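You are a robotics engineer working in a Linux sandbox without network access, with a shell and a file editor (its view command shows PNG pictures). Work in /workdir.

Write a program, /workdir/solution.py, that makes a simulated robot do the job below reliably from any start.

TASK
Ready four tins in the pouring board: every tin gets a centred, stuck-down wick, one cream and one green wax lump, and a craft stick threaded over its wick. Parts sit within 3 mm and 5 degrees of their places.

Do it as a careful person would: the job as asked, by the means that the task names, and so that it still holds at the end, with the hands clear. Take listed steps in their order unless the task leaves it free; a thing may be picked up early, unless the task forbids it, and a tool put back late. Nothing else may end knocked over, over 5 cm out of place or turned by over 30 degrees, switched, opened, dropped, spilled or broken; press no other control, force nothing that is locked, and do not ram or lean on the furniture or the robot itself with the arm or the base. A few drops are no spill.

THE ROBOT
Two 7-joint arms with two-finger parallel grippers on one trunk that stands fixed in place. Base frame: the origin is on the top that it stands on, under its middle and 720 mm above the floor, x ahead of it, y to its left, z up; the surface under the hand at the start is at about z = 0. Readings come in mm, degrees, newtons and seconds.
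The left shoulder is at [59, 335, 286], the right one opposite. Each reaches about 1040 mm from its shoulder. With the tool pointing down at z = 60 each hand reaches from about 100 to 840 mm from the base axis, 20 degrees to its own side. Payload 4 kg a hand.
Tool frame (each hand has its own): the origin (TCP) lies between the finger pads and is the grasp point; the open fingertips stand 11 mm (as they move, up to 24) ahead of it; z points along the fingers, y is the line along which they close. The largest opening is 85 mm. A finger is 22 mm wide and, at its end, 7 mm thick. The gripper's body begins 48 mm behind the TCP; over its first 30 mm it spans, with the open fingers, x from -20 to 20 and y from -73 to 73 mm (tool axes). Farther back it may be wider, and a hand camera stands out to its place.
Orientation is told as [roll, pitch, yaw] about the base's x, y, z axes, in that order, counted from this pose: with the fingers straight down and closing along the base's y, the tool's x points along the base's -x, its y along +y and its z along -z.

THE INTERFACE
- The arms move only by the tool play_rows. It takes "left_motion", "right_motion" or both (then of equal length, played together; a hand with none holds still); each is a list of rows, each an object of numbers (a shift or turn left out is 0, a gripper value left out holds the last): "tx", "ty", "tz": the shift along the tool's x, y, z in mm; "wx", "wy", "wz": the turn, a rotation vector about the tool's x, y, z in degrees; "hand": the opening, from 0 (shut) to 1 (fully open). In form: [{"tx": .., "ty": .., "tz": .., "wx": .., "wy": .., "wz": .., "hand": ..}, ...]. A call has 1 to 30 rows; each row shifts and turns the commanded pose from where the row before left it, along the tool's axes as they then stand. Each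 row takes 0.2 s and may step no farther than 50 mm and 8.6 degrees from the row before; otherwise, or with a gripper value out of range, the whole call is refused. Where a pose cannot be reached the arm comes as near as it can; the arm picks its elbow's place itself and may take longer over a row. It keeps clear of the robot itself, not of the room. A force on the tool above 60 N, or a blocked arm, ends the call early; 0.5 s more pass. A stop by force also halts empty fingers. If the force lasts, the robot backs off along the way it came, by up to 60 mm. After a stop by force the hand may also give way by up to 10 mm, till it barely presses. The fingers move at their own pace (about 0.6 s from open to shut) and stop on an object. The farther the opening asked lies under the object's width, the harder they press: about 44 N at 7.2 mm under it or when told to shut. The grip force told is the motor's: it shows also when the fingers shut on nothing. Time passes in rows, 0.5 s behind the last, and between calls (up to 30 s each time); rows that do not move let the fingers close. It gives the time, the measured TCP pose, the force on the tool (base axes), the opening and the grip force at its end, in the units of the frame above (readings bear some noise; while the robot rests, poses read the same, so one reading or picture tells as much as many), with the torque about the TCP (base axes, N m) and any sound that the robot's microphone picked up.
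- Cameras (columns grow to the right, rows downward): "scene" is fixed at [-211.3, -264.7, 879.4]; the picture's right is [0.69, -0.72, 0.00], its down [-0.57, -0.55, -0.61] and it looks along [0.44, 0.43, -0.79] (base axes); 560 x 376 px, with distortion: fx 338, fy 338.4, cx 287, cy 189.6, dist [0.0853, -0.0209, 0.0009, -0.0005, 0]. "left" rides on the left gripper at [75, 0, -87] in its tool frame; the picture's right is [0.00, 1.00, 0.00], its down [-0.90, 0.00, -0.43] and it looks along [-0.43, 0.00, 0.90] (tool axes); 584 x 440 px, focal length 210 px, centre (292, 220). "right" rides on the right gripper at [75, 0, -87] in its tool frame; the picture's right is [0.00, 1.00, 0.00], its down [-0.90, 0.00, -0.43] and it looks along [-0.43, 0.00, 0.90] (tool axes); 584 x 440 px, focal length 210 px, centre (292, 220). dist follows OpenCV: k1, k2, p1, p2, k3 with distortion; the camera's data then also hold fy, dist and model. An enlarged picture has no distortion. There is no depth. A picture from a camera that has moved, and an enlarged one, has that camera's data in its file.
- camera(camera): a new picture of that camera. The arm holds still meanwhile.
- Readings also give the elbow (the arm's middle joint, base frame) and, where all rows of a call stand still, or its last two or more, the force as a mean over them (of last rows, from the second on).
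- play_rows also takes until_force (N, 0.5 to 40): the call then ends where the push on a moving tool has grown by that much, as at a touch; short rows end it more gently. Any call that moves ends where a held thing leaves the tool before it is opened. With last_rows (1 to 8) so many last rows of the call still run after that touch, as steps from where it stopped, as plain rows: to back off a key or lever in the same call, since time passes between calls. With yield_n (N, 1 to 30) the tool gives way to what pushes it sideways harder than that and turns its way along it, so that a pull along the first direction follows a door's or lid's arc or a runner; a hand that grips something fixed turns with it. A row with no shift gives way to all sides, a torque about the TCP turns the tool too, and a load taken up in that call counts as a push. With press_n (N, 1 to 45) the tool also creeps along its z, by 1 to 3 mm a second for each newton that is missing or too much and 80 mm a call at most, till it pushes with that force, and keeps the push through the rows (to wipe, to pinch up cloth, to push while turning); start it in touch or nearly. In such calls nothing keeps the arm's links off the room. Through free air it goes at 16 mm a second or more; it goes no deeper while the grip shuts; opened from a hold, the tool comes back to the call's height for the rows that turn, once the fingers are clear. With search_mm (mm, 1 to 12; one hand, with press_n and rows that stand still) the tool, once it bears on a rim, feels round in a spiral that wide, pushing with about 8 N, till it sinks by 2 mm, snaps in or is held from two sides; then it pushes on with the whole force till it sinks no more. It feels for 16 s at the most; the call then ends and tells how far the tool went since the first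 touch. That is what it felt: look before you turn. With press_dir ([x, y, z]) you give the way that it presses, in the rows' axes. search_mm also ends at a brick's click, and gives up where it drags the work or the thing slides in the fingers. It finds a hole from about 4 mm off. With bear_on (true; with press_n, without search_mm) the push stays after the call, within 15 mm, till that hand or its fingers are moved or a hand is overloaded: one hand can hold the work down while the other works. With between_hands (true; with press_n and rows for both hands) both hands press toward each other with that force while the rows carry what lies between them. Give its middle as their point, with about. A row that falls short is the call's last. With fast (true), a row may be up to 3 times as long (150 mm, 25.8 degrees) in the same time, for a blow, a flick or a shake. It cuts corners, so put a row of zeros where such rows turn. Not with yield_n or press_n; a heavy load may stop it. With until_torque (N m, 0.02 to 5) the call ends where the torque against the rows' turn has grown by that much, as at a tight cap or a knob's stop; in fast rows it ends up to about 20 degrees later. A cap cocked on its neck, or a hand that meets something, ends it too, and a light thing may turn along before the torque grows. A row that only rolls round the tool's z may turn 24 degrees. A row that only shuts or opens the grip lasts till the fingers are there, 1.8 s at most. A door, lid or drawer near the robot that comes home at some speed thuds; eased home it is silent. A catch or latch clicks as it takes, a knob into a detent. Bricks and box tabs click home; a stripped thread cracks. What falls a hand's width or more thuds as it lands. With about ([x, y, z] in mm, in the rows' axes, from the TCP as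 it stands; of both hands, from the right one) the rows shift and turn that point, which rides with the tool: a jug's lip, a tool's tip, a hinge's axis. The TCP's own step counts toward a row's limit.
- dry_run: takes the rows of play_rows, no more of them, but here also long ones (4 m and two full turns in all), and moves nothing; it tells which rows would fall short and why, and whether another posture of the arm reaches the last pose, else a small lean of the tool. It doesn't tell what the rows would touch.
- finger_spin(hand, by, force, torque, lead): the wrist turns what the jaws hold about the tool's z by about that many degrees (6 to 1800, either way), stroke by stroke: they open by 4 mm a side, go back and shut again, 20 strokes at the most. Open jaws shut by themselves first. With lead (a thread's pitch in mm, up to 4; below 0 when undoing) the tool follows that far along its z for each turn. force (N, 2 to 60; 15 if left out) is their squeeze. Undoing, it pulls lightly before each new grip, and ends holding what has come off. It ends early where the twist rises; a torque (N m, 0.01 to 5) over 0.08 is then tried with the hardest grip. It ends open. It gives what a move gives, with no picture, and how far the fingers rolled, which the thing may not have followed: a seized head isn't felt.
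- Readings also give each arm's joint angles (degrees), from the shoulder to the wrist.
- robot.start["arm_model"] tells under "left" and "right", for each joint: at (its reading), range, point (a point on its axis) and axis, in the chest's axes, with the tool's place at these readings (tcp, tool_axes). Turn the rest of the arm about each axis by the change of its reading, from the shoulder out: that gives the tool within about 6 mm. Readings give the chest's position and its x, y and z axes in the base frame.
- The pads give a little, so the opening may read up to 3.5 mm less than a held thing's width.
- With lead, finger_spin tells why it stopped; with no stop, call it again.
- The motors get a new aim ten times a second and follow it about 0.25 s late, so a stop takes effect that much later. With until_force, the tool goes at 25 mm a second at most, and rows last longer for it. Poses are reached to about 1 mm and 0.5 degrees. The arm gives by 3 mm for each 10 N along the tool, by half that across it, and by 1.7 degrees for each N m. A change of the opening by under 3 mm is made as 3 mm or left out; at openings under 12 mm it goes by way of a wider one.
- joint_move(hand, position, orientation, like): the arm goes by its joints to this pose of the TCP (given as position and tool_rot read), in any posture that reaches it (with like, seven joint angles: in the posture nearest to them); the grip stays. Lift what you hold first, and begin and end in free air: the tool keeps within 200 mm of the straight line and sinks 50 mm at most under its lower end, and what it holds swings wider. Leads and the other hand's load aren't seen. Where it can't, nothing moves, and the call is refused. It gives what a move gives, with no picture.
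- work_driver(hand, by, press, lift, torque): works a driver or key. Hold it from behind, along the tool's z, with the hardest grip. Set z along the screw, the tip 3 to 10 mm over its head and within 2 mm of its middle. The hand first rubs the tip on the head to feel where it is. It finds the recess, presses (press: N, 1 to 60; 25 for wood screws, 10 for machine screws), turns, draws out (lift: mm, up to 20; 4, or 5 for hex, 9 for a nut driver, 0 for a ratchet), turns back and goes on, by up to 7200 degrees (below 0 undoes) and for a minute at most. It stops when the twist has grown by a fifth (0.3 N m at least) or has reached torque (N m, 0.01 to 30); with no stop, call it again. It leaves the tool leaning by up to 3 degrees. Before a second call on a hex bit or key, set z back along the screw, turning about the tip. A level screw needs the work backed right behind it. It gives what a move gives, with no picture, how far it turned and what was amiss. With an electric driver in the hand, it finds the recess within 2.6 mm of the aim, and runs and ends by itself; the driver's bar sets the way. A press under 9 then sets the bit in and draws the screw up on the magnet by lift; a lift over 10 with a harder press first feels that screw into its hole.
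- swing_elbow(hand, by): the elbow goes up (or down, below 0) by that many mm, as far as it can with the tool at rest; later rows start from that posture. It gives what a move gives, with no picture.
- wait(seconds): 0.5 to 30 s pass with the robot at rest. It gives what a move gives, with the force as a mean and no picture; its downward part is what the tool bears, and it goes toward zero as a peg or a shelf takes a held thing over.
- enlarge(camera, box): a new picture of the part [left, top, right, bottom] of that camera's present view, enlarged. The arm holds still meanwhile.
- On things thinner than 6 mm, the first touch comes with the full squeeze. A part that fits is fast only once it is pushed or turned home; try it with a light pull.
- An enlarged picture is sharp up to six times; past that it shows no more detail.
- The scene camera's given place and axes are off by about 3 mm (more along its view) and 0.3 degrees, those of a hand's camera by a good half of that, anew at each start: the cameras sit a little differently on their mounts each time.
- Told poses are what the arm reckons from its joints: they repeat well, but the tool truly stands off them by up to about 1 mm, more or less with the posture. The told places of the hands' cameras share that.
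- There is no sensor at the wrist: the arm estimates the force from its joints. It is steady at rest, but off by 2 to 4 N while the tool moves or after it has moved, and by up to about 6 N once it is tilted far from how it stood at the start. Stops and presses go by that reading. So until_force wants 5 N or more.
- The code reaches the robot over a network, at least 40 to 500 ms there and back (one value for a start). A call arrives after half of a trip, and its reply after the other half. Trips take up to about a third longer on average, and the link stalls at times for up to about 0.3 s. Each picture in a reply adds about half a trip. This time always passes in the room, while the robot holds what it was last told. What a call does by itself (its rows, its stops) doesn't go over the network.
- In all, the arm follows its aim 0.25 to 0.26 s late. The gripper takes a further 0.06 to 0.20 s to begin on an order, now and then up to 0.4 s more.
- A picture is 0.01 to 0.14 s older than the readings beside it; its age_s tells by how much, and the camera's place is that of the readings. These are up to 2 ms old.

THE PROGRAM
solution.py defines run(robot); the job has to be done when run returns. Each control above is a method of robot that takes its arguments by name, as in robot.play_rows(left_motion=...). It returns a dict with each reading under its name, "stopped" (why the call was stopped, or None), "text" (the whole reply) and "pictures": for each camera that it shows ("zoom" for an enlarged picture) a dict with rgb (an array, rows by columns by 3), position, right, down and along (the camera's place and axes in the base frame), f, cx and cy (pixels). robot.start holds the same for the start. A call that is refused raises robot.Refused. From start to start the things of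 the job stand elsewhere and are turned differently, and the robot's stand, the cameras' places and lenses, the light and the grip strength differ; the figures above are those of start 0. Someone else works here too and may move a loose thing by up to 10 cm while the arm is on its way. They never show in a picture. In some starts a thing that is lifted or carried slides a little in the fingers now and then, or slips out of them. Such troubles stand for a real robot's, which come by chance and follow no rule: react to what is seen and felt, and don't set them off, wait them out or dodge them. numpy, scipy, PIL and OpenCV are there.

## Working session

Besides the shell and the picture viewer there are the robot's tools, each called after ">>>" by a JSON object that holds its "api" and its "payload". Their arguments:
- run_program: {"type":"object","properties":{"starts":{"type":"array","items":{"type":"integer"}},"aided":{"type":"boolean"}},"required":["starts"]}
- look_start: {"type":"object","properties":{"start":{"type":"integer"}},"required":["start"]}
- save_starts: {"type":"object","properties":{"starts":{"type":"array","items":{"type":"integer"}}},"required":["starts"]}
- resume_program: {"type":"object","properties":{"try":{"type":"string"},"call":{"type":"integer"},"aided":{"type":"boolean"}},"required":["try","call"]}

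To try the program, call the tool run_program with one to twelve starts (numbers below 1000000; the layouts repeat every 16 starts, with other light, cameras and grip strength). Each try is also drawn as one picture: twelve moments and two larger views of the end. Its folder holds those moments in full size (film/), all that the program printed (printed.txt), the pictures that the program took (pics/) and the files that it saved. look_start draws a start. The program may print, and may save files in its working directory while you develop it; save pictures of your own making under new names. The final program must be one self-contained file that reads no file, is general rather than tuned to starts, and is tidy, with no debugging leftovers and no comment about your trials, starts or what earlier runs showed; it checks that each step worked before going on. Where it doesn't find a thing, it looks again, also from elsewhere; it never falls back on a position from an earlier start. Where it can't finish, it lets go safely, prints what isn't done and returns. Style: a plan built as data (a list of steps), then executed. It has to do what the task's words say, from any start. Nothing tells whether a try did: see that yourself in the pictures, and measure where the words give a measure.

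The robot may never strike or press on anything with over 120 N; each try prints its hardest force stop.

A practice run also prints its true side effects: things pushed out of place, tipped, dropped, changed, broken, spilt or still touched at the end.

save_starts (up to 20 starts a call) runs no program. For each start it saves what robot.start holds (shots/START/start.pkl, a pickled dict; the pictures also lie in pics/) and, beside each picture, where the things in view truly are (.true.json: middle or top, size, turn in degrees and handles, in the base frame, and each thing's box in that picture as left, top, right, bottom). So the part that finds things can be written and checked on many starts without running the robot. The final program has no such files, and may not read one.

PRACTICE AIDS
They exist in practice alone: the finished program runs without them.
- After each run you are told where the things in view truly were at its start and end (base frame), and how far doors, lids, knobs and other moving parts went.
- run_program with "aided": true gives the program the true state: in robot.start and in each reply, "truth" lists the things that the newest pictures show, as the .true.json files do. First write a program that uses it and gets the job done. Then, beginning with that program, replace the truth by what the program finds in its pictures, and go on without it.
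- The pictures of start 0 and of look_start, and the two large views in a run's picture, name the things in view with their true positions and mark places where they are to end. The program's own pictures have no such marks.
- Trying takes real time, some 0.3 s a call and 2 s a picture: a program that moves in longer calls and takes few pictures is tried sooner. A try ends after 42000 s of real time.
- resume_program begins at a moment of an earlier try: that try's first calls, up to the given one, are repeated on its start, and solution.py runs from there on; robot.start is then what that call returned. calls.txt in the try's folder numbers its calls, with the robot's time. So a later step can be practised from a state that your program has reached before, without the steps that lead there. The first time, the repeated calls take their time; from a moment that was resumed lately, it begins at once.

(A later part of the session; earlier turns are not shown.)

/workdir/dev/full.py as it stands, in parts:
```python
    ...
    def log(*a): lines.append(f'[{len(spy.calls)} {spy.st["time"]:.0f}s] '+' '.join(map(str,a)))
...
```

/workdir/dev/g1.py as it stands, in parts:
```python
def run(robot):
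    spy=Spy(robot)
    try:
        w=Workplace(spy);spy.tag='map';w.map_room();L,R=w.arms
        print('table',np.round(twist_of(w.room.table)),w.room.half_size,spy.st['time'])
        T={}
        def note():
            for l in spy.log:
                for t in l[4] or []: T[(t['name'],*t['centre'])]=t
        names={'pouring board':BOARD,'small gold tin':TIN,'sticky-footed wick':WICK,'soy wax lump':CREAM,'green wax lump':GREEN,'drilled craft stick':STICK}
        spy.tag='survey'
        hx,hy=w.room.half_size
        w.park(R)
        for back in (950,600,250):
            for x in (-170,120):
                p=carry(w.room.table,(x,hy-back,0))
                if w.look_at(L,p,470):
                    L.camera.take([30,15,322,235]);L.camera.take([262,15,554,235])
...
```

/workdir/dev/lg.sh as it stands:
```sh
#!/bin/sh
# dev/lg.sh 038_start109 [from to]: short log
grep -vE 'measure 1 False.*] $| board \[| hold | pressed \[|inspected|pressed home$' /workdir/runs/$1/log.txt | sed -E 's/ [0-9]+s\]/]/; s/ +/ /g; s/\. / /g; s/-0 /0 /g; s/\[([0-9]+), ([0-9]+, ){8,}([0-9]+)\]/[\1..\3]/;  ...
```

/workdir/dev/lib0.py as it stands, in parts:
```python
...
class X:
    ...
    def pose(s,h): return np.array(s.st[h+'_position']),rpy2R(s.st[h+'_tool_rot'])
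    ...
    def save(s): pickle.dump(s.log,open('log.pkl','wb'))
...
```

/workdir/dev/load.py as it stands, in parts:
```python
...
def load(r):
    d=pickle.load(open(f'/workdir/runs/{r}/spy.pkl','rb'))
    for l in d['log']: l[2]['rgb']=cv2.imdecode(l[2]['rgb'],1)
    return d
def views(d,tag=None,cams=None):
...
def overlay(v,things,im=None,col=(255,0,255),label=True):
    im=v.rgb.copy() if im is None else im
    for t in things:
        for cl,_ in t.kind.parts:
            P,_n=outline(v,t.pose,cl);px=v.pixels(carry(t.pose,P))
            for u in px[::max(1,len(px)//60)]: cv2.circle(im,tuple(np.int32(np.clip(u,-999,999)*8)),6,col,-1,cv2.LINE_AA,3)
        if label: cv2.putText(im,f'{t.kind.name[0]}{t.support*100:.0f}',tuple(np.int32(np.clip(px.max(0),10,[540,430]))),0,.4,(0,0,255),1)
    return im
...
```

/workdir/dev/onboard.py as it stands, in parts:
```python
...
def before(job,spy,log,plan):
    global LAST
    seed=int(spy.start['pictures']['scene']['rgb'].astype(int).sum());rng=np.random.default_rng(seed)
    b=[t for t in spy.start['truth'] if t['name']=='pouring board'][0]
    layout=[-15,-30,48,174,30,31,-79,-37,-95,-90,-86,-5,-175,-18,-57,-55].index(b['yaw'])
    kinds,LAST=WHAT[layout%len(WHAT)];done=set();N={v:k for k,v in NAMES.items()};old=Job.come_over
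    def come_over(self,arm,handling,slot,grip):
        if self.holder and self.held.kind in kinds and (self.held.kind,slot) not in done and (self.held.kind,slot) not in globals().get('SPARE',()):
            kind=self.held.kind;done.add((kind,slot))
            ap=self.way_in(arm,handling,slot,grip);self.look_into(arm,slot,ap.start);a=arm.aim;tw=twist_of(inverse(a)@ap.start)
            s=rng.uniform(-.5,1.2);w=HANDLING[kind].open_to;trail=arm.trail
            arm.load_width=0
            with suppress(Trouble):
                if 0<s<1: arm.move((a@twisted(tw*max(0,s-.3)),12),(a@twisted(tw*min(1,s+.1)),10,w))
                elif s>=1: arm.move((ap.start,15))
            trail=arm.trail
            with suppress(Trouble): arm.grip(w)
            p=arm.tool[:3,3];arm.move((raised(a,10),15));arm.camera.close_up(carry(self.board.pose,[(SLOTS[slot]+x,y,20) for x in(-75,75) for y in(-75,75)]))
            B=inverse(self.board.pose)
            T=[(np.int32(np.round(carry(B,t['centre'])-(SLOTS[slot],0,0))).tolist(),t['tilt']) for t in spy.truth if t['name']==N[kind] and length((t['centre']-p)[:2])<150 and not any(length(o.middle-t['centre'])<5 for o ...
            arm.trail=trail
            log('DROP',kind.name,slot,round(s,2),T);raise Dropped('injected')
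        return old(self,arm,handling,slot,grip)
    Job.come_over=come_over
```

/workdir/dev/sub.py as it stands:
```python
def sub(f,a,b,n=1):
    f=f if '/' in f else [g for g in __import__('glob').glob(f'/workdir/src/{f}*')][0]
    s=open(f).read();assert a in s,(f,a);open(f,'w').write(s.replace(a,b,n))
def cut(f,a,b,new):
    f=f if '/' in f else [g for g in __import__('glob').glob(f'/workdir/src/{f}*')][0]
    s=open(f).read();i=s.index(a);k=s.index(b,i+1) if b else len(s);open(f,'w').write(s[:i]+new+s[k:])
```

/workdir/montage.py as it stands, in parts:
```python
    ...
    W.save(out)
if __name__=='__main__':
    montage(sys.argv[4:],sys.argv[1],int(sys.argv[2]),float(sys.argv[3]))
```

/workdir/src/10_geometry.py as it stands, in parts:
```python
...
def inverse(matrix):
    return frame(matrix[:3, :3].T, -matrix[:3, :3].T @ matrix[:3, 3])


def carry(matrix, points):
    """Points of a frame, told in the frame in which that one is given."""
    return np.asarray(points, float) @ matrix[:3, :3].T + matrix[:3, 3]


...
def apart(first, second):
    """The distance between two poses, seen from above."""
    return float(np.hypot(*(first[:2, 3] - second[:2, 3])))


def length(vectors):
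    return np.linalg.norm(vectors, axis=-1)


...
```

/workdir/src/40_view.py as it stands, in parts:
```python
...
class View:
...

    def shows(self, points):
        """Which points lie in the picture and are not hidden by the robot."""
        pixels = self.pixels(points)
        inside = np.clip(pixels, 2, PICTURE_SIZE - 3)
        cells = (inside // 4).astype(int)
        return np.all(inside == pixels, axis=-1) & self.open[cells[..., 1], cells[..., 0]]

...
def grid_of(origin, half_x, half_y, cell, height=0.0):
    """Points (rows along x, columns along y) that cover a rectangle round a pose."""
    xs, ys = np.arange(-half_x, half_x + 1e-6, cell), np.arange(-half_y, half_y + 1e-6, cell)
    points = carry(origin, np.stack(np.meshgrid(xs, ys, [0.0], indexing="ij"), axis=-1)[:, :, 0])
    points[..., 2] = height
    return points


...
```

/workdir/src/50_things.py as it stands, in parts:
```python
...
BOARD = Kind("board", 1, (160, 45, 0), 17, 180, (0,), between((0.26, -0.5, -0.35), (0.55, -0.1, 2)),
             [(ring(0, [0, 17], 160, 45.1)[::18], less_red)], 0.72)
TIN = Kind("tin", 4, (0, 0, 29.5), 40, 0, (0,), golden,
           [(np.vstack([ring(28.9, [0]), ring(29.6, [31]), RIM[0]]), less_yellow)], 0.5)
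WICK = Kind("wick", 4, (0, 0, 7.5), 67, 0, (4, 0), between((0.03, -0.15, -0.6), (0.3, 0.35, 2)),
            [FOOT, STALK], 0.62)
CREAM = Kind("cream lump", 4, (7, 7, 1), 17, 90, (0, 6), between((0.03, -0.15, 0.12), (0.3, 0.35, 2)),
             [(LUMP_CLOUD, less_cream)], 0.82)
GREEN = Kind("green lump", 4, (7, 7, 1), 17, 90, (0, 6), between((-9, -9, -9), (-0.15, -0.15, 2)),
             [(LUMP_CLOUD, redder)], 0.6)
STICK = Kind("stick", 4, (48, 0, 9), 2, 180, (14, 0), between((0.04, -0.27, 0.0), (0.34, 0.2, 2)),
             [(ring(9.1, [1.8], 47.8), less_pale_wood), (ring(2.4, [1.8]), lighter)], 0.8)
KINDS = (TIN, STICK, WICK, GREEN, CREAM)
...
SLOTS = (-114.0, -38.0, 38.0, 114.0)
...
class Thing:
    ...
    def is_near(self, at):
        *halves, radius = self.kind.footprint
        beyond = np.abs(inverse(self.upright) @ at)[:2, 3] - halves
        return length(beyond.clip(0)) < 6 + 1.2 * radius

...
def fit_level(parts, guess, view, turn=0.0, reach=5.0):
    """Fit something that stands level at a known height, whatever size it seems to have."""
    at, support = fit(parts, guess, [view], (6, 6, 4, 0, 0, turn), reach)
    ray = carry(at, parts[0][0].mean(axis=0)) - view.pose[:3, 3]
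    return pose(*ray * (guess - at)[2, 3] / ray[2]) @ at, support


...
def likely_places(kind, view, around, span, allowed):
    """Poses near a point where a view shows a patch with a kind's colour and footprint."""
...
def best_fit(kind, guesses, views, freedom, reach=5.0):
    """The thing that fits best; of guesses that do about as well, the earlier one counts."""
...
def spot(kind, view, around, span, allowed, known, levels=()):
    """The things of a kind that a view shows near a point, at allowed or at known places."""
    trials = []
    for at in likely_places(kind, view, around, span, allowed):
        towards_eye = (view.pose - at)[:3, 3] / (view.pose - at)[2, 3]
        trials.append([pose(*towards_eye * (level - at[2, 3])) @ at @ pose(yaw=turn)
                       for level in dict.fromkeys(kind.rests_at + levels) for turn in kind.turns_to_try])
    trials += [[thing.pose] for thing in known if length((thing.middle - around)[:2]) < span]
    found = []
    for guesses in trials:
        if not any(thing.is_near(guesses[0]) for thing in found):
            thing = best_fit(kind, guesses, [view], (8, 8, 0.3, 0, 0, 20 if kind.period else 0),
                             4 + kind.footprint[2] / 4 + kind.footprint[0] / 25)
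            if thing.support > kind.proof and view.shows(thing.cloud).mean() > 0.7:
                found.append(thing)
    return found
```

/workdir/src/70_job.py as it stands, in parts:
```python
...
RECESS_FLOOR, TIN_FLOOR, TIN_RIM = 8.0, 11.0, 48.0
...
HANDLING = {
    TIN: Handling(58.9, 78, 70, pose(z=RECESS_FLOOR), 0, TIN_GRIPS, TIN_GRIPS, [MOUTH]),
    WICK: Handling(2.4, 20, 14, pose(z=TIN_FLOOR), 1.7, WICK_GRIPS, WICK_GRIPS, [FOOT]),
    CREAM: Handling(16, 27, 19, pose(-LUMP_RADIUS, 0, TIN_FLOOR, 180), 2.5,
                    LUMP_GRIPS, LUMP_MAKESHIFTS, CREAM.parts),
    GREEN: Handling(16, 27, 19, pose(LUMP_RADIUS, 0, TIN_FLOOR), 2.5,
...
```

View /workdir/pics/m.png

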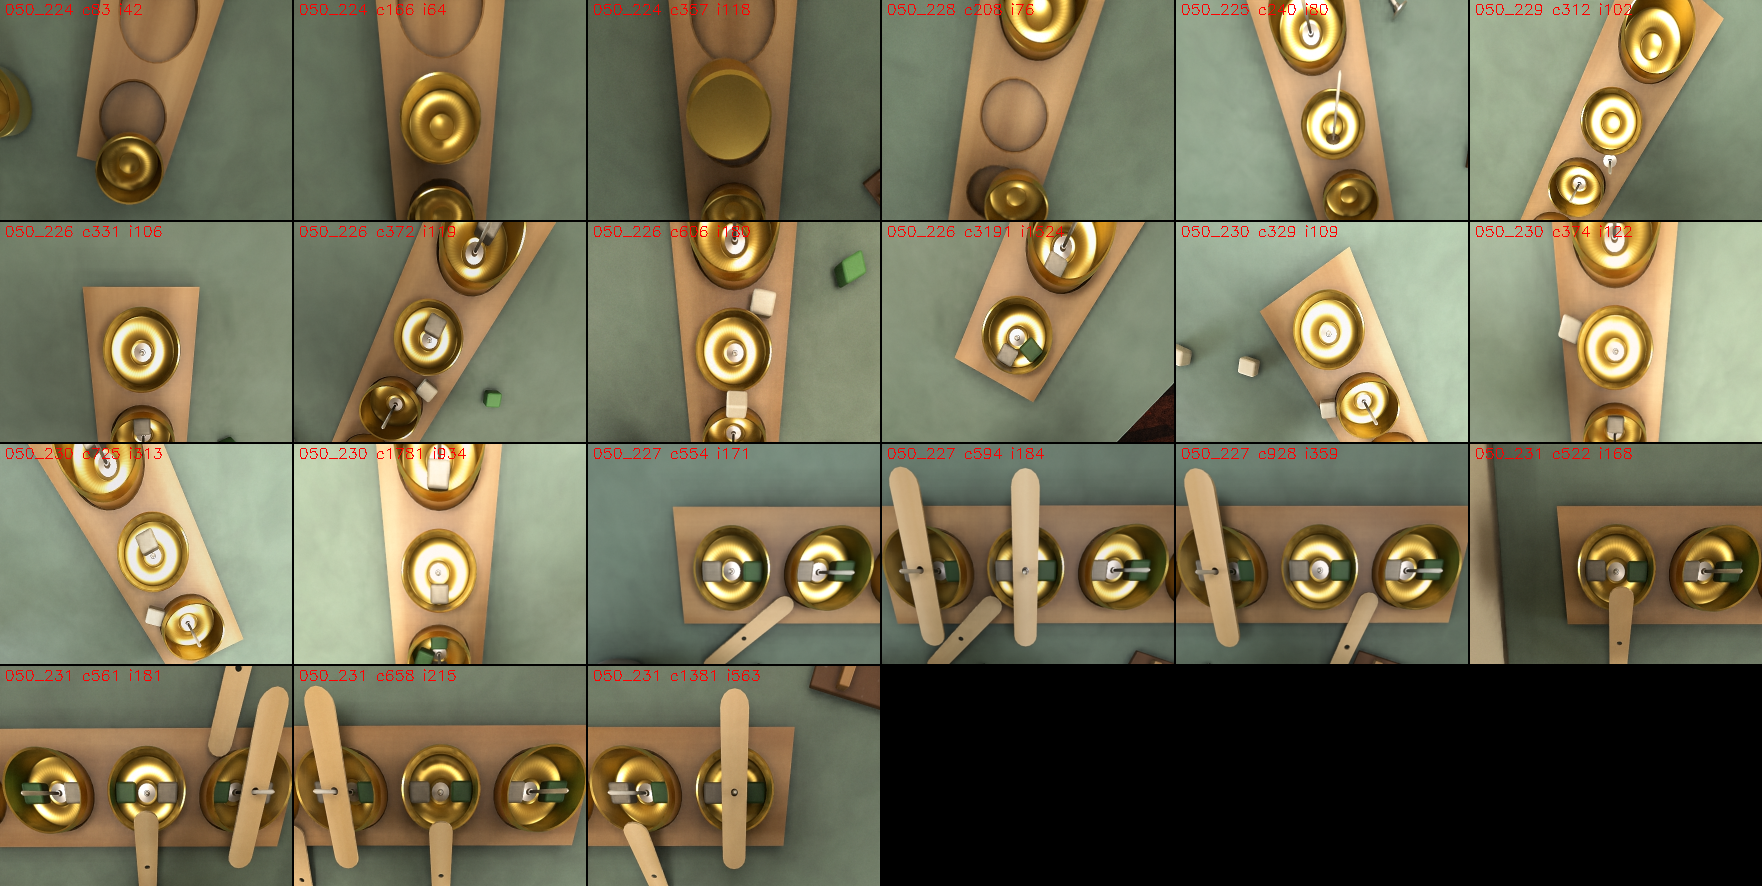

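```bash
cd /workdir; cat > dev/keep.py <<'E'
# keep straight-down views of slots (with board pose and truth) from a run in a small pickle
exec(open('/workdir/dev/load.py').read())
import re
for r in sorted(glob.glob(f'/workdir/runs/{sys.argv[1]}*')):
    d=pickle.load(open(r+'/spy.pkl','rb'));L=open(r+'/log.txt').read()
    drops=[int(x) for x in re.findall(r'\[(\d+) \d+s\] DROP',L)]
    if not drops: continue
    boards=[int(x) for x in re.findall(r'\[(\d+) \d+s\]   board',L) if int(x)>drops[0]]
    keep=set(drops+boards[::max(1,len(boards)//30)])
    d['log']=[l for l in d['log'] if l[3]['call'] in keep];d['calls']=[]
    os.makedirs(r+'k',exist_ok=True);pickle.dump(d,open(r+'k/spy.pkl','wb'));print(r,len(d['log']))
E
python3 dev/keep.py 050 | tail -8; mkdir -p keep; for d in runs/050*k; do mv $d runs/k$(basename $d k); done
dev/lg.sh 050_start224 83 360 | cut -c1-110 | head -48; echo; dev/lg.sh 050_start229 312 560 | head -24;  echo; dev/lg.sh 050_start230 725 1150 | head -24
```

```text
/workdir/runs/050_start224 23
/workdir/runs/050_start225 7
/workdir/runs/050_start226 23
/workdir/runs/050_start227 9
/workdir/runs/050_start228 14
/workdir/runs/050_start229 9
/workdir/runs/050_start230 23
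/workdir/runs/050_start231 11
[83] DROP tin 0 0.6 [([-39, -8, 37], 0)]
[83] !! injected
[90] measure 2 True 0 [9, 75] [132.4 420.4 0 0 0 0 ] [86 80 95] 
[100] took left cost 539 grip 210.0 open 58.5 inhand [-0.1 0 0 0.2 -0.1 -0.2]
[106] !! something lies in the recess
[110] let go [364.7 31.1 -10.6 0.1 -0.1 60.1]
[120] measure 2 True 0 [13, 88] [366 32.6 0 0 0 60.1] [93 90 27] 
[130] took left cost 115 grip 0.0 open 58.0 inhand [-0.1 0 -0.2 -0.1 0.2 0 ]
[136] let go [ 0.2 0.3 9.7 0.2 -0.2 -0.1]
[140] !! no arm reaches that recess
[140] 03 tin 2, set in
[144] !! the tin does not lie as it was seen
[151] measure 2 True 0 [11, 80] [426.2 268.5 0 0 0 0 ] [93 89 69] 
[161] took left cost 127 grip 0.0 open 58.5 inhand [ 0.1 0 -0.4 0.2 0.1 0 ]
[166] DROP tin 1 -0.04 [([0, 0, 33], 6)]
[166] !! injected
[173] measure 2 False 0 [11, 55] [333.6 154.7 6.7 0 0 0 ] [ 57 30 347] TRUE
[173] !! the tin does not lie as it was seen
[181] measure 2 False 0 [14, 59] [333.5 155.1 6.8 0 0 0 ] [ 70 37 130] TRUE
[181] !! the tin does not lie as it was seen
[189] measure 2 False 0 [12, 35] [333.4 154.8 6.7 0 0 0 ] [ 42 42 376] TRUE
[189] !! the tin does not lie as it was seen
[197] measure 2 False 0 [12, 60] [333.6 154.7 6.8 0 0 0 ] [ 60 27 245] TRUE
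[197] !! the tin does not lie as it was seen
[219] measure 2 False 0 [12, 32] [333.5 154.8 7.3 0 0 0 ] [ 36 47 304] TRUE
[219] !! the tin does not lie as it was seen
[227] measure 2 False 0 [12, 59] [333.2 154.7 7.4 0 0 0 ] [ 68 33 137] TRUE
[227] !! the tin does not lie as it was seen
[235] measure 2 False 0 [12, 61] [333.5 154.8 7.4 0 0 0 ] [ 62 33 228] TRUE
[235] !! the tin does not lie as it was seen
[243] measure 2 False 0 [12, 35] [333.3 154.7 7.3 0 0 0 ] [ 37 46 322] TRUE
[243] !! the tin does not lie as it was seen
[251] measure 2 True 0 [14, 68] [333.3 154.8 6.5 0 0 0 ] [84 90 69] 
[261] took right cost 290 grip 150.0 open 58.0 inhand [-0.5 0 -0.1 0.1 0.1 0 ]
[269] !! something lies in the recess
[273] let go [365.3 30.7 -8.5 -0.1 -0.3 -29.9]
[283] measure 2 True 0 [10, 89] [369.4 28.5 0 0 0 -29.9] [93 89 24] 
[293] took right cost 115 grip 0.0 open 58.8 inhand [ 0.2 0 -0.2 0.1 -0.1 0.2]
[299] !! something lies in the recess
[303] let go [364.5 30.3 -10.4 0.1 -0.1 -0.1]
[312] measure 2 True 0 [11, 92] [359.2 30.5 0 0 0 -0.1] [94 90 12] 
[322] took right cost 139 grip 0.0 open 58.5 inhand [-0.1 0 0.2 0.1 0 0.2]
[328] !! something lies in the recess
[328] FAILED tin 2, set in
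[328] 05 tin 3, set in
[332] let go [364.9 30.9 -3 0 -0.3 15 ]
[341] measure 2 True 0 [12, 83] [364.3 30.9 0 0 0 15 ] [89 90 42] 
[351] took right cost 110 grip 0.0 open 58.0 inhand [-0.2 0 -0.6 -0.1 -0.1 0.2]

[312] DROP wick 2 0.71 [([-35, -19, 51], 0)]
[312] !! injected
[319] measure 2 True 6 [41, 60] [627.8 520.2 0 0 0 28.1] [59 79 83] 
[325] took left cost 1138 grip 900.0 open 2.4 inhand [ 0.3 0 -0.2 0.1 0 0 ]
[328] let go [575 681.6 -0.2 0.2 0.1 45.1]
[330] !! the wick was set down for a better grip
[338] measure 2 True 6 [37, 60] [575 681.7 0 0 0 44.2] [84 81 65] 
[344] took left cost 1108 grip 900.0 open 2.4 inhand [-0.5 0 -0.4 -0.1 0 0.1]
[347] let go [575.4 681.4 0 0 0.1 45.1]
[349] !! the wick was set down for a better grip
[357] measure 2 True 6 [38, 61] [575.1 681.2 0 0 0 44.1] [59 80 93] 
[363] took left cost 1108 grip 900.0 open 2.4 inhand [-0.5 0 -0.2 0 -0.1 0.1]
[366] let go [574.7 681.7 0 0.1 0 45.1]
[368] !! the wick was set down for a better grip
[376] measure 2 True 6 [38, 60] [575 681.5 0 0 0 44.3] [72 80 76] 
[382] took left cost 1108 grip 900.0 open 2.4 inhand [-0.3 0 -0.1 0 0 -0.2]
[385] let go [575.5 681.3 0.2 0 0 44.8]
[387] !! the wick was set down for a better grip
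[395] measure 2 True 6 [38, 64] [575.5 681.2 0 0 0 44 ] [88 82 77] 
[401] took left cost 1108 grip 900.0 open 2.4 inhand [-0.2 0 -0.2 0 0 0 ]
[404] let go [575.2 681.7 -0.2 0 0 45 ]
[406] !! the wick was set down for a better grip
[414] measure 2 True 6 [39, 56] [575.5 681.6 0 0 0 44.1] [60 84 92] 
[420] took left cost 1108 grip 900.0 open 2.4 inhand [-0.5 0 -0.2 0 0 0.1]

[725] DROP cream lump 2 0.58 [([48, -26, 25], 90)]
[725] !! injected
[756] measure 1 False 4 [30, 36] [244 -86.5 7.1 4.5 27.2 49.1] [56 56 2] TRUE
[851] found [1..0]
[851] !! no cream lump can be reached
[974] found [1..0]
[974] !! no cream lump can be reached
[1096] found [1..0]
[1096] !! no cream lump can be reached
[1143] found [1..0]
[1147] !! the cream lump is not where it was seen
[1147] FAILED tin 3, cream lump
[1147] 16 tin 4, cream lump
[1147] !! no cream lump can be reached
```

```bash
cd /workdir; cat > dev/stray.py <<'E'
exec(open('/workdir/dev/load.py').read())
import time
from multiprocessing import Pool
NAMES={'small gold tin':TIN,'sticky-footed wick':WICK,'soy wax lump':CREAM,'green wax lump':GREEN,'drilled craft stick':STICK}
if 'strays' not in globals():
  def strays(kind,view,seat):
    out=[]
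    inside=RECESS_FLOOR+5 if kind is TIN else TIN_FLOOR
    for x,y,_ in grid_of(pose(),39,39,13 if kind is TIN else 6).reshape(-1,3):
        for turn in kind.turns_to_try:
            out.append(Thing(kind,*fit_level(HANDLING[kind].marks,seat@pose(x,y,inside if np.hypot(x,y)<29-0.7*kind.footprint[2] else 17,turn),view,15*bool(kind.period),10 if kind is TIN else 5)))
    return out
def one(a):
    r,i,k=a;kind=KINDS[k];d=load(r);v=views(d,[i])[0]
    b=[t for t in v.truth if t['name']=='pouring board']
    if not b: return None
    B=pose(*b[0]['centre'][:2],0,b[0]['yaw']);seat=min((B@pose(s) for s in SLOTS),key=lambda s:apart(s,v.pose))
    t0=time.time();S=sorted(strays(kind,v,seat),key=lambda t:-t.support);F=[]
    for t in S:
        if t.support>.4 and not any(length((f.middle-t.middle)[:2])<10 for f in F): F.append(t)
    T=[t for t in v.truth if NAMES.get(t['name']) is kind]
    s=' '.join(f"{t.support*100:.0f}{'T' if any(length((t.middle-u['centre'])[:2])<5 for u in T) else 'f'}{np.int32(carry(inverse(seat),t.middle))[:2].tolist()}".replace(' ','') for t in F[:3])
    miss=[np.int32(carry(inverse(seat),u['centre'])).tolist() for u in T if abs(carry(inverse(seat),u['centre'])[0])<40 and u['centre'][2]<60 and not any(length((t.middle-u['centre'])[:2])<5 for t in F[:3])]
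    return f"{r[-3:]} c{v.st['call']} {kind.name[:5]} {time.time()-t0:.0f}s {s} {'MISS'+str(miss) if miss else ''}",cv2.resize(overlay(v,F[:3]),None,fx=.5,fy=.5)
if __name__=='__main__':
    jobs=[]
    for a in sys.argv[1:]:
        r,k,*n=a.split(':');r=f'k{r[:3]}_start{r[4:]}';m=len(load(r)['log']);jobs+=[(r,i,int(k)) for i in range(0,m,int(n[0]) if n else 1)]
    R=[x for x in Pool(os.cpu_count()).map(one,jobs) if x]
    for s,_ in R: print(s)
    save([im for _,im in R],W=1800)
E
nproc; python3 dev/stray.py 050_226:4:2 050_230:4:2 050_230:3:4 050_229:2 050_228:0:2 2>&1 | tail -50 | cut -c1-120
```

```text
2
226 c331 cream 4s 75f[1,0] 60f[1,-19] 57f[-18,-8] 
226 c354 cream 5s 96T[18,-1] 67f[0,0] 55f[-15,-8] 
226 c372 cream 4s 97T[14,0] 74T[-40,-22] 64f[6,-18] 
226 c428 cream 5s 90T[16,0] 73T[-40,-22] 63f[-1,0] 
226 c476 cream 5s 89T[17,0] 72T[-40,-22] 60f[0,0] 
226 c524 cream 5s 88T[18,0] 72T[-40,-22] 66f[0,0] 
226 c602 cream 5s 78T[34,-21] 66f[0,0] 55f[2,-18] 
226 c3187 cream 5s 96T[18,-1] 62f[0,0] 53f[3,-19] 
226 c3205 cream 4s 94T[18,-1] 78f[4,15] 68f[0,0] 
226 c3257 cream 5s 95T[18,-1] 78f[4,15] 66f[0,-1] 
226 c3309 cream 5s 90T[18,-1] 76f[3,15] 66f[0,-1] 
226 c3361 cream 5s 88T[18,-1] 80f[3,16] 66f[0,-1] 
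230 c329 cream 4s 61f[0,-1] 50f[2,33] 47f[-2,-35] MISS[[-13, -87, 9]]
230 c356 cream 4s 83T[-16,-1] 56f[0,0] 53f[-7,-20] 
230 c374 cream 4s 69T[-14,-34] 54f[0,0] 48f[2,18] 
230 c402 cream 5s 81T[-16,0] 74T[-14,-34] 58f[0,-1] 
230 c725 cream 4s 83f[-12,0] 60f[0,-1] 56f[-9,-20] 
230 c1739 cream 4s 72T[-15,-1] 62f[0,-1] 50f[2,33] 
230 c1762 cream 4s 78T[-15,-2] 67f[16,-1] 60f[13,-18] 
230 c1781 cream 4s 76T[-16,0] 62f[0,0] 49f[1,33] 
230 c1808 cream 5s 79f[16,1] 78T[-17,0] 66f[1,0] 
230 c1812 cream 5s 80f[16,1] 76T[-17,0] 60f[-1,13] 
230 c1816 cream 5s 82T[-17,0] 79f[16,1] 65f[1,0] 
230 c1820 cream 4s 80T[-17,0] 76f[16,-1] 63f[1,0] 
230 c329 green 3s 51f[0,-1] 
230 c374 green 3s 62f[-14,-34] 51f[0,0] 41f[-22,0] 
230 c725 green 3s 58f[-13,-18] 56f[0,-1] 54f[-12,0] 
230 c1762 green 3s 89T[18,0] 49f[0,-1] 46f[-15,-1] 
230 c1808 green 3s 98f[17,0] 51f[0,0] 50f[-16,0] 
230 c1816 green 3s 91f[17,0] 54f[-16,0] 53f[3,0] 
229 c199 wick 1s 43f[11,-17] 43f[1,0] 
229 c213 wick 1s  
229 c221 wick 1s 90T[0,-1] 
229 c235 wick 1s 42f[1,0] 
229 c239 wick 1s 48f[1,2] MISS[[29, 98, 4]]
229 c253 wick 1s 42f[1,1] MISS[[29, 98, 4]]
229 c261 wick 1s 100T[0,0] MISS[[29, 98, 4]]
229 c308 wick 1s  
229 c312 wick 1s 84T[33,17] 
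228 c69 tin 0s 95f[0,0] MISS[[19, 76, 20], [10, 218, 20]]
228 c96 tin 0s 57T[0,-2] MISS[[19, 76, 20]]
228 c126 tin 0s 100f[0,0] MISS[[13, 383, 20]]
228 c149 tin 0s 85f[0,0] 
228 c160 tin 0s 66T[1,0] 
228 c208 tin 0s 99f[0,0] 
228 c305 tin 0s 55f[2,0] 
```

```bash
cd /workdir; cp -r src src_ctx8a; python3 - <<'E'
exec(open('dev/sub.py').read())
sub('40','''    def shows(self, points):''','''    def at_level(self, at, level):
        """A pose, moved along its line of sight to a height."""
        towards_eye = (self.pose - at)[:3, 3]
        return pose(*towards_eye * (level - at[2, 3]) / towards_eye[2]) @ at

    def shows(self, points):''')
cut('50','''    trials = []
    for at in likely_places''','''    trials += [[thing.pose]''','''    trials = [[view.at_level(at, level) @ pose(yaw=turn)
               for level in dict.fromkeys(kind.rests_at + levels) for turn in kind.turns_to_try]
              for at in likely_places(kind, view, around, span, allowed)]
''')
open('src/50_things.py','a').write('''

def strays(kind, view, seat):
    """Things that a view from straight above shows in a slot, beside it, or leaning against it."""
    def near_slot(points):
        x, y, _ = np.abs(carry(inverse(seat), points)).T
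        return (x < 50) & (y < 48 + kind.footprint[0]) & (np.hypot(x, y) >= 9 * (kind.period == 90))

    lies = [(BOARD.height, 0)] + [(48, 0), (12, 14), (12, -14), (27, 30), (27, -30)] * (kind is STICK)
    freedom = (8, 8, 3, 0, 4 * (kind is STICK), 20 * bool(kind.period))
    in_shade = replace(kind, mask=WICK.mask) if kind is CREAM else kind
    found = [best_fit(kind, [view.at_level(at, level) @ pose(yaw=turn, pitch=slope)
                             for level, slope in lies for turn in kind.turns_to_try], [view], freedom)
             for at in likely_places(in_shade, view, seat[:3, 3], 75, near_slot)]
    return [thing for thing in found if thing.support > 0.78 * kind.proof and near_slot(thing.middle)]
''')
E
cat > dev/stray.py <<'E'
exec(open('/workdir/dev/load.py').read())
import time
from multiprocessing import Pool
NAMES={'small gold tin':TIN,'sticky-footed wick':WICK,'soy wax lump':CREAM,'green wax lump':GREEN,'drilled craft stick':STICK}
def one(a):
    r,i,k=a;kind=KINDS[k];d=load(r);v=views(d,[i])[0]
    b=[t for t in v.truth if t['name']=='pouring board']
    if not b: return None
    B=pose(*b[0]['centre'][:2],0,b[0]['yaw']);seat=min((B@pose(s) for s in SLOTS),key=lambda s:apart(s,v.pose))
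    F=[]
    for t in sorted(strays(kind,v,seat),key=lambda t:-t.support):
        if not any(f.is_near(t.pose) for f in F): F.append(t)
    T=[t for t in v.truth if NAMES.get(t['name']) is kind]
    s=' '.join(f"{t.support*100:.0f}{'T' if any(length((t.middle-u['centre'])[:2])<5 for u in T) else 'f'}{np.int32(carry(inverse(seat),t.middle)).tolist()}".replace(' ','') for t in F[:3])
    miss=[np.int32(p).tolist() for u in T if abs((p:=carry(inverse(seat),u['centre']))[0])<40 and abs(p[1])<45+kind.footprint[0] and p[2]<60 and not any(length((t.middle-u['centre'])[:2])<5 for t in F)]
    return f"{r[-3:]} c{v.st['call']} {kind.name[0]} {s} {'MISS'+str(miss) if miss else ''}",cv2.resize(overlay(v,F),None,fx=.4,fy=.4,interpolation=cv2.INTER_AREA)
if __name__=='__main__':
    jobs=[]
    for a in sys.argv[1:]:
        r,k,*n=a.split(':');r=f'k{r[:3]}_start{r[4:]}';m=len(load(r)['log']);jobs+=[(r,i,int(k)) for i in range(0,m,int(n[0]) if n else 1)]
    R=[x for x in Pool(os.cpu_count()).map(one,jobs) if x]
    print(' | '.join(s.strip() for s,_ in R))
    save([im for s,im in R if 'MISS' in s or 'f[' in s] or [R[0][1]],W=1800)
E
python3 dev/stray.py 050_226:4:2 050_230:4:2 050_230:3:4 050_226:3:5 050_229:2 050_228:0:2 050_224:0:5 050_227:1 050_231:1 2>&1 | tail -10 | cut -c1-4000
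```

```text
226 c331 c | 226 c354 c 94T[18,-1,19] | 226 c372 c 75T[13,0,21] | 226 c428 c 90T[16,0,16] 71T[-38,-21,32] | 226 c476 c 86T[17,0,18] | 226 c524 c 85T[17,0,19] 71T[-38,-22,32] | 226 c602 c 77T[32,-20,34] | 226 c3187 c 97T[18,-1,18] | 226 c3205 c 83T[18,-1,19] | 226 c3257 c 73T[18,-1,20] | 226 c3309 c 70T[17,-1,21] | 226 c3361 c 72T[17,-1,20] | 230 c329 c | 230 c356 c 74T[-15,-1,20] | 230 c374 c 66T[-14,-34,27] | 230 c402 c 76T[-16,0,20] 68T[-13,-34,31] | 230 c725 c 75T[48,-25,28] | 230 c1739 c 69T[-15,-1,24] | 230 c1762 c  MISS[[-15, -1, 19]] | 230 c1781 c 70T[-16,0,22] | 230 c1808 c 79T[-17,0,22] | 230 c1812 c 70T[-16,0,23] | 230 c1816 c 75T[-16,0,22] | 230 c1820 c 73T[-17,0,22] | 230 c329 g | 230 c374 g | 230 c725 g | 230 c1762 g  MISS[[17, 0, 19]] | 230 c1808 g | 230 c1816 g | 226 c331 g | 226 c404 g | 226 c524 g | 226 c3191 g  MISS[[3, 15, 19]] | 226 c3309 g  MISS[[1, 15, 19]] | 229 c199 w | 229 c213 w | 229 c221 w 94T[0,-1,51] | 229 c235 w | 229 c239 w | 229 c253 w | 229 c261 w 100T[0,0,51] | 229 c308 w | 229 c312 w 91T[33,17,51] | 228 c69 t | 228 c96 t 92T[0,0,32] | 228 c126 t | 228 c149 t | 228 c160 t 92T[0,0,32] | 228 c208 t | 228 c305 t 92f[0,0,32] | 224 c83 t 96T[-39,-6,35] | 224 c166 t 86T[0,0,32] | 224 c357 t 51T[8,2,41] | 224 c499 t 92T[0,2,29] | 224 c732 t | 227 c554 s 94T[-10,59,15] | 227 c568 s  MISS[[-10, 60, 13]] | 227 c576 s 75T[0,-3,45] MISS[[-10, 60, 13]] | 227 c590 s | 227 c594 s 93T[0,0,49] | 227 c608 s  MISS[[0, 0, 49]] | 227 c616 s 89T[0,0,49] | 227 c924 s | 227 c928 s  MISS[[-26, 71, 13]] | 231 c522 s 68f[-2,45,39] MISS[[-1, 58, 31]] | 231 c536 s  MISS[[-1, 58, 31]] | 231 c544 s 93T[1,0,50] MISS[[-9, 80, 11]] | 231 c558 s | 231 c561 s 63f[0,-35,42] MISS[[0, -61, 30]] | 231 c575 s  MISS[[0, -61, 30]] | 231 c583 s 85f[0,59,40] MISS[[4,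 -86, 11]] | 231 c655 s | 231 c658 s  MISS[[0, 70, 27]] | 231 c1377 s | 231 c1381 s 79T[0,4,40]
```

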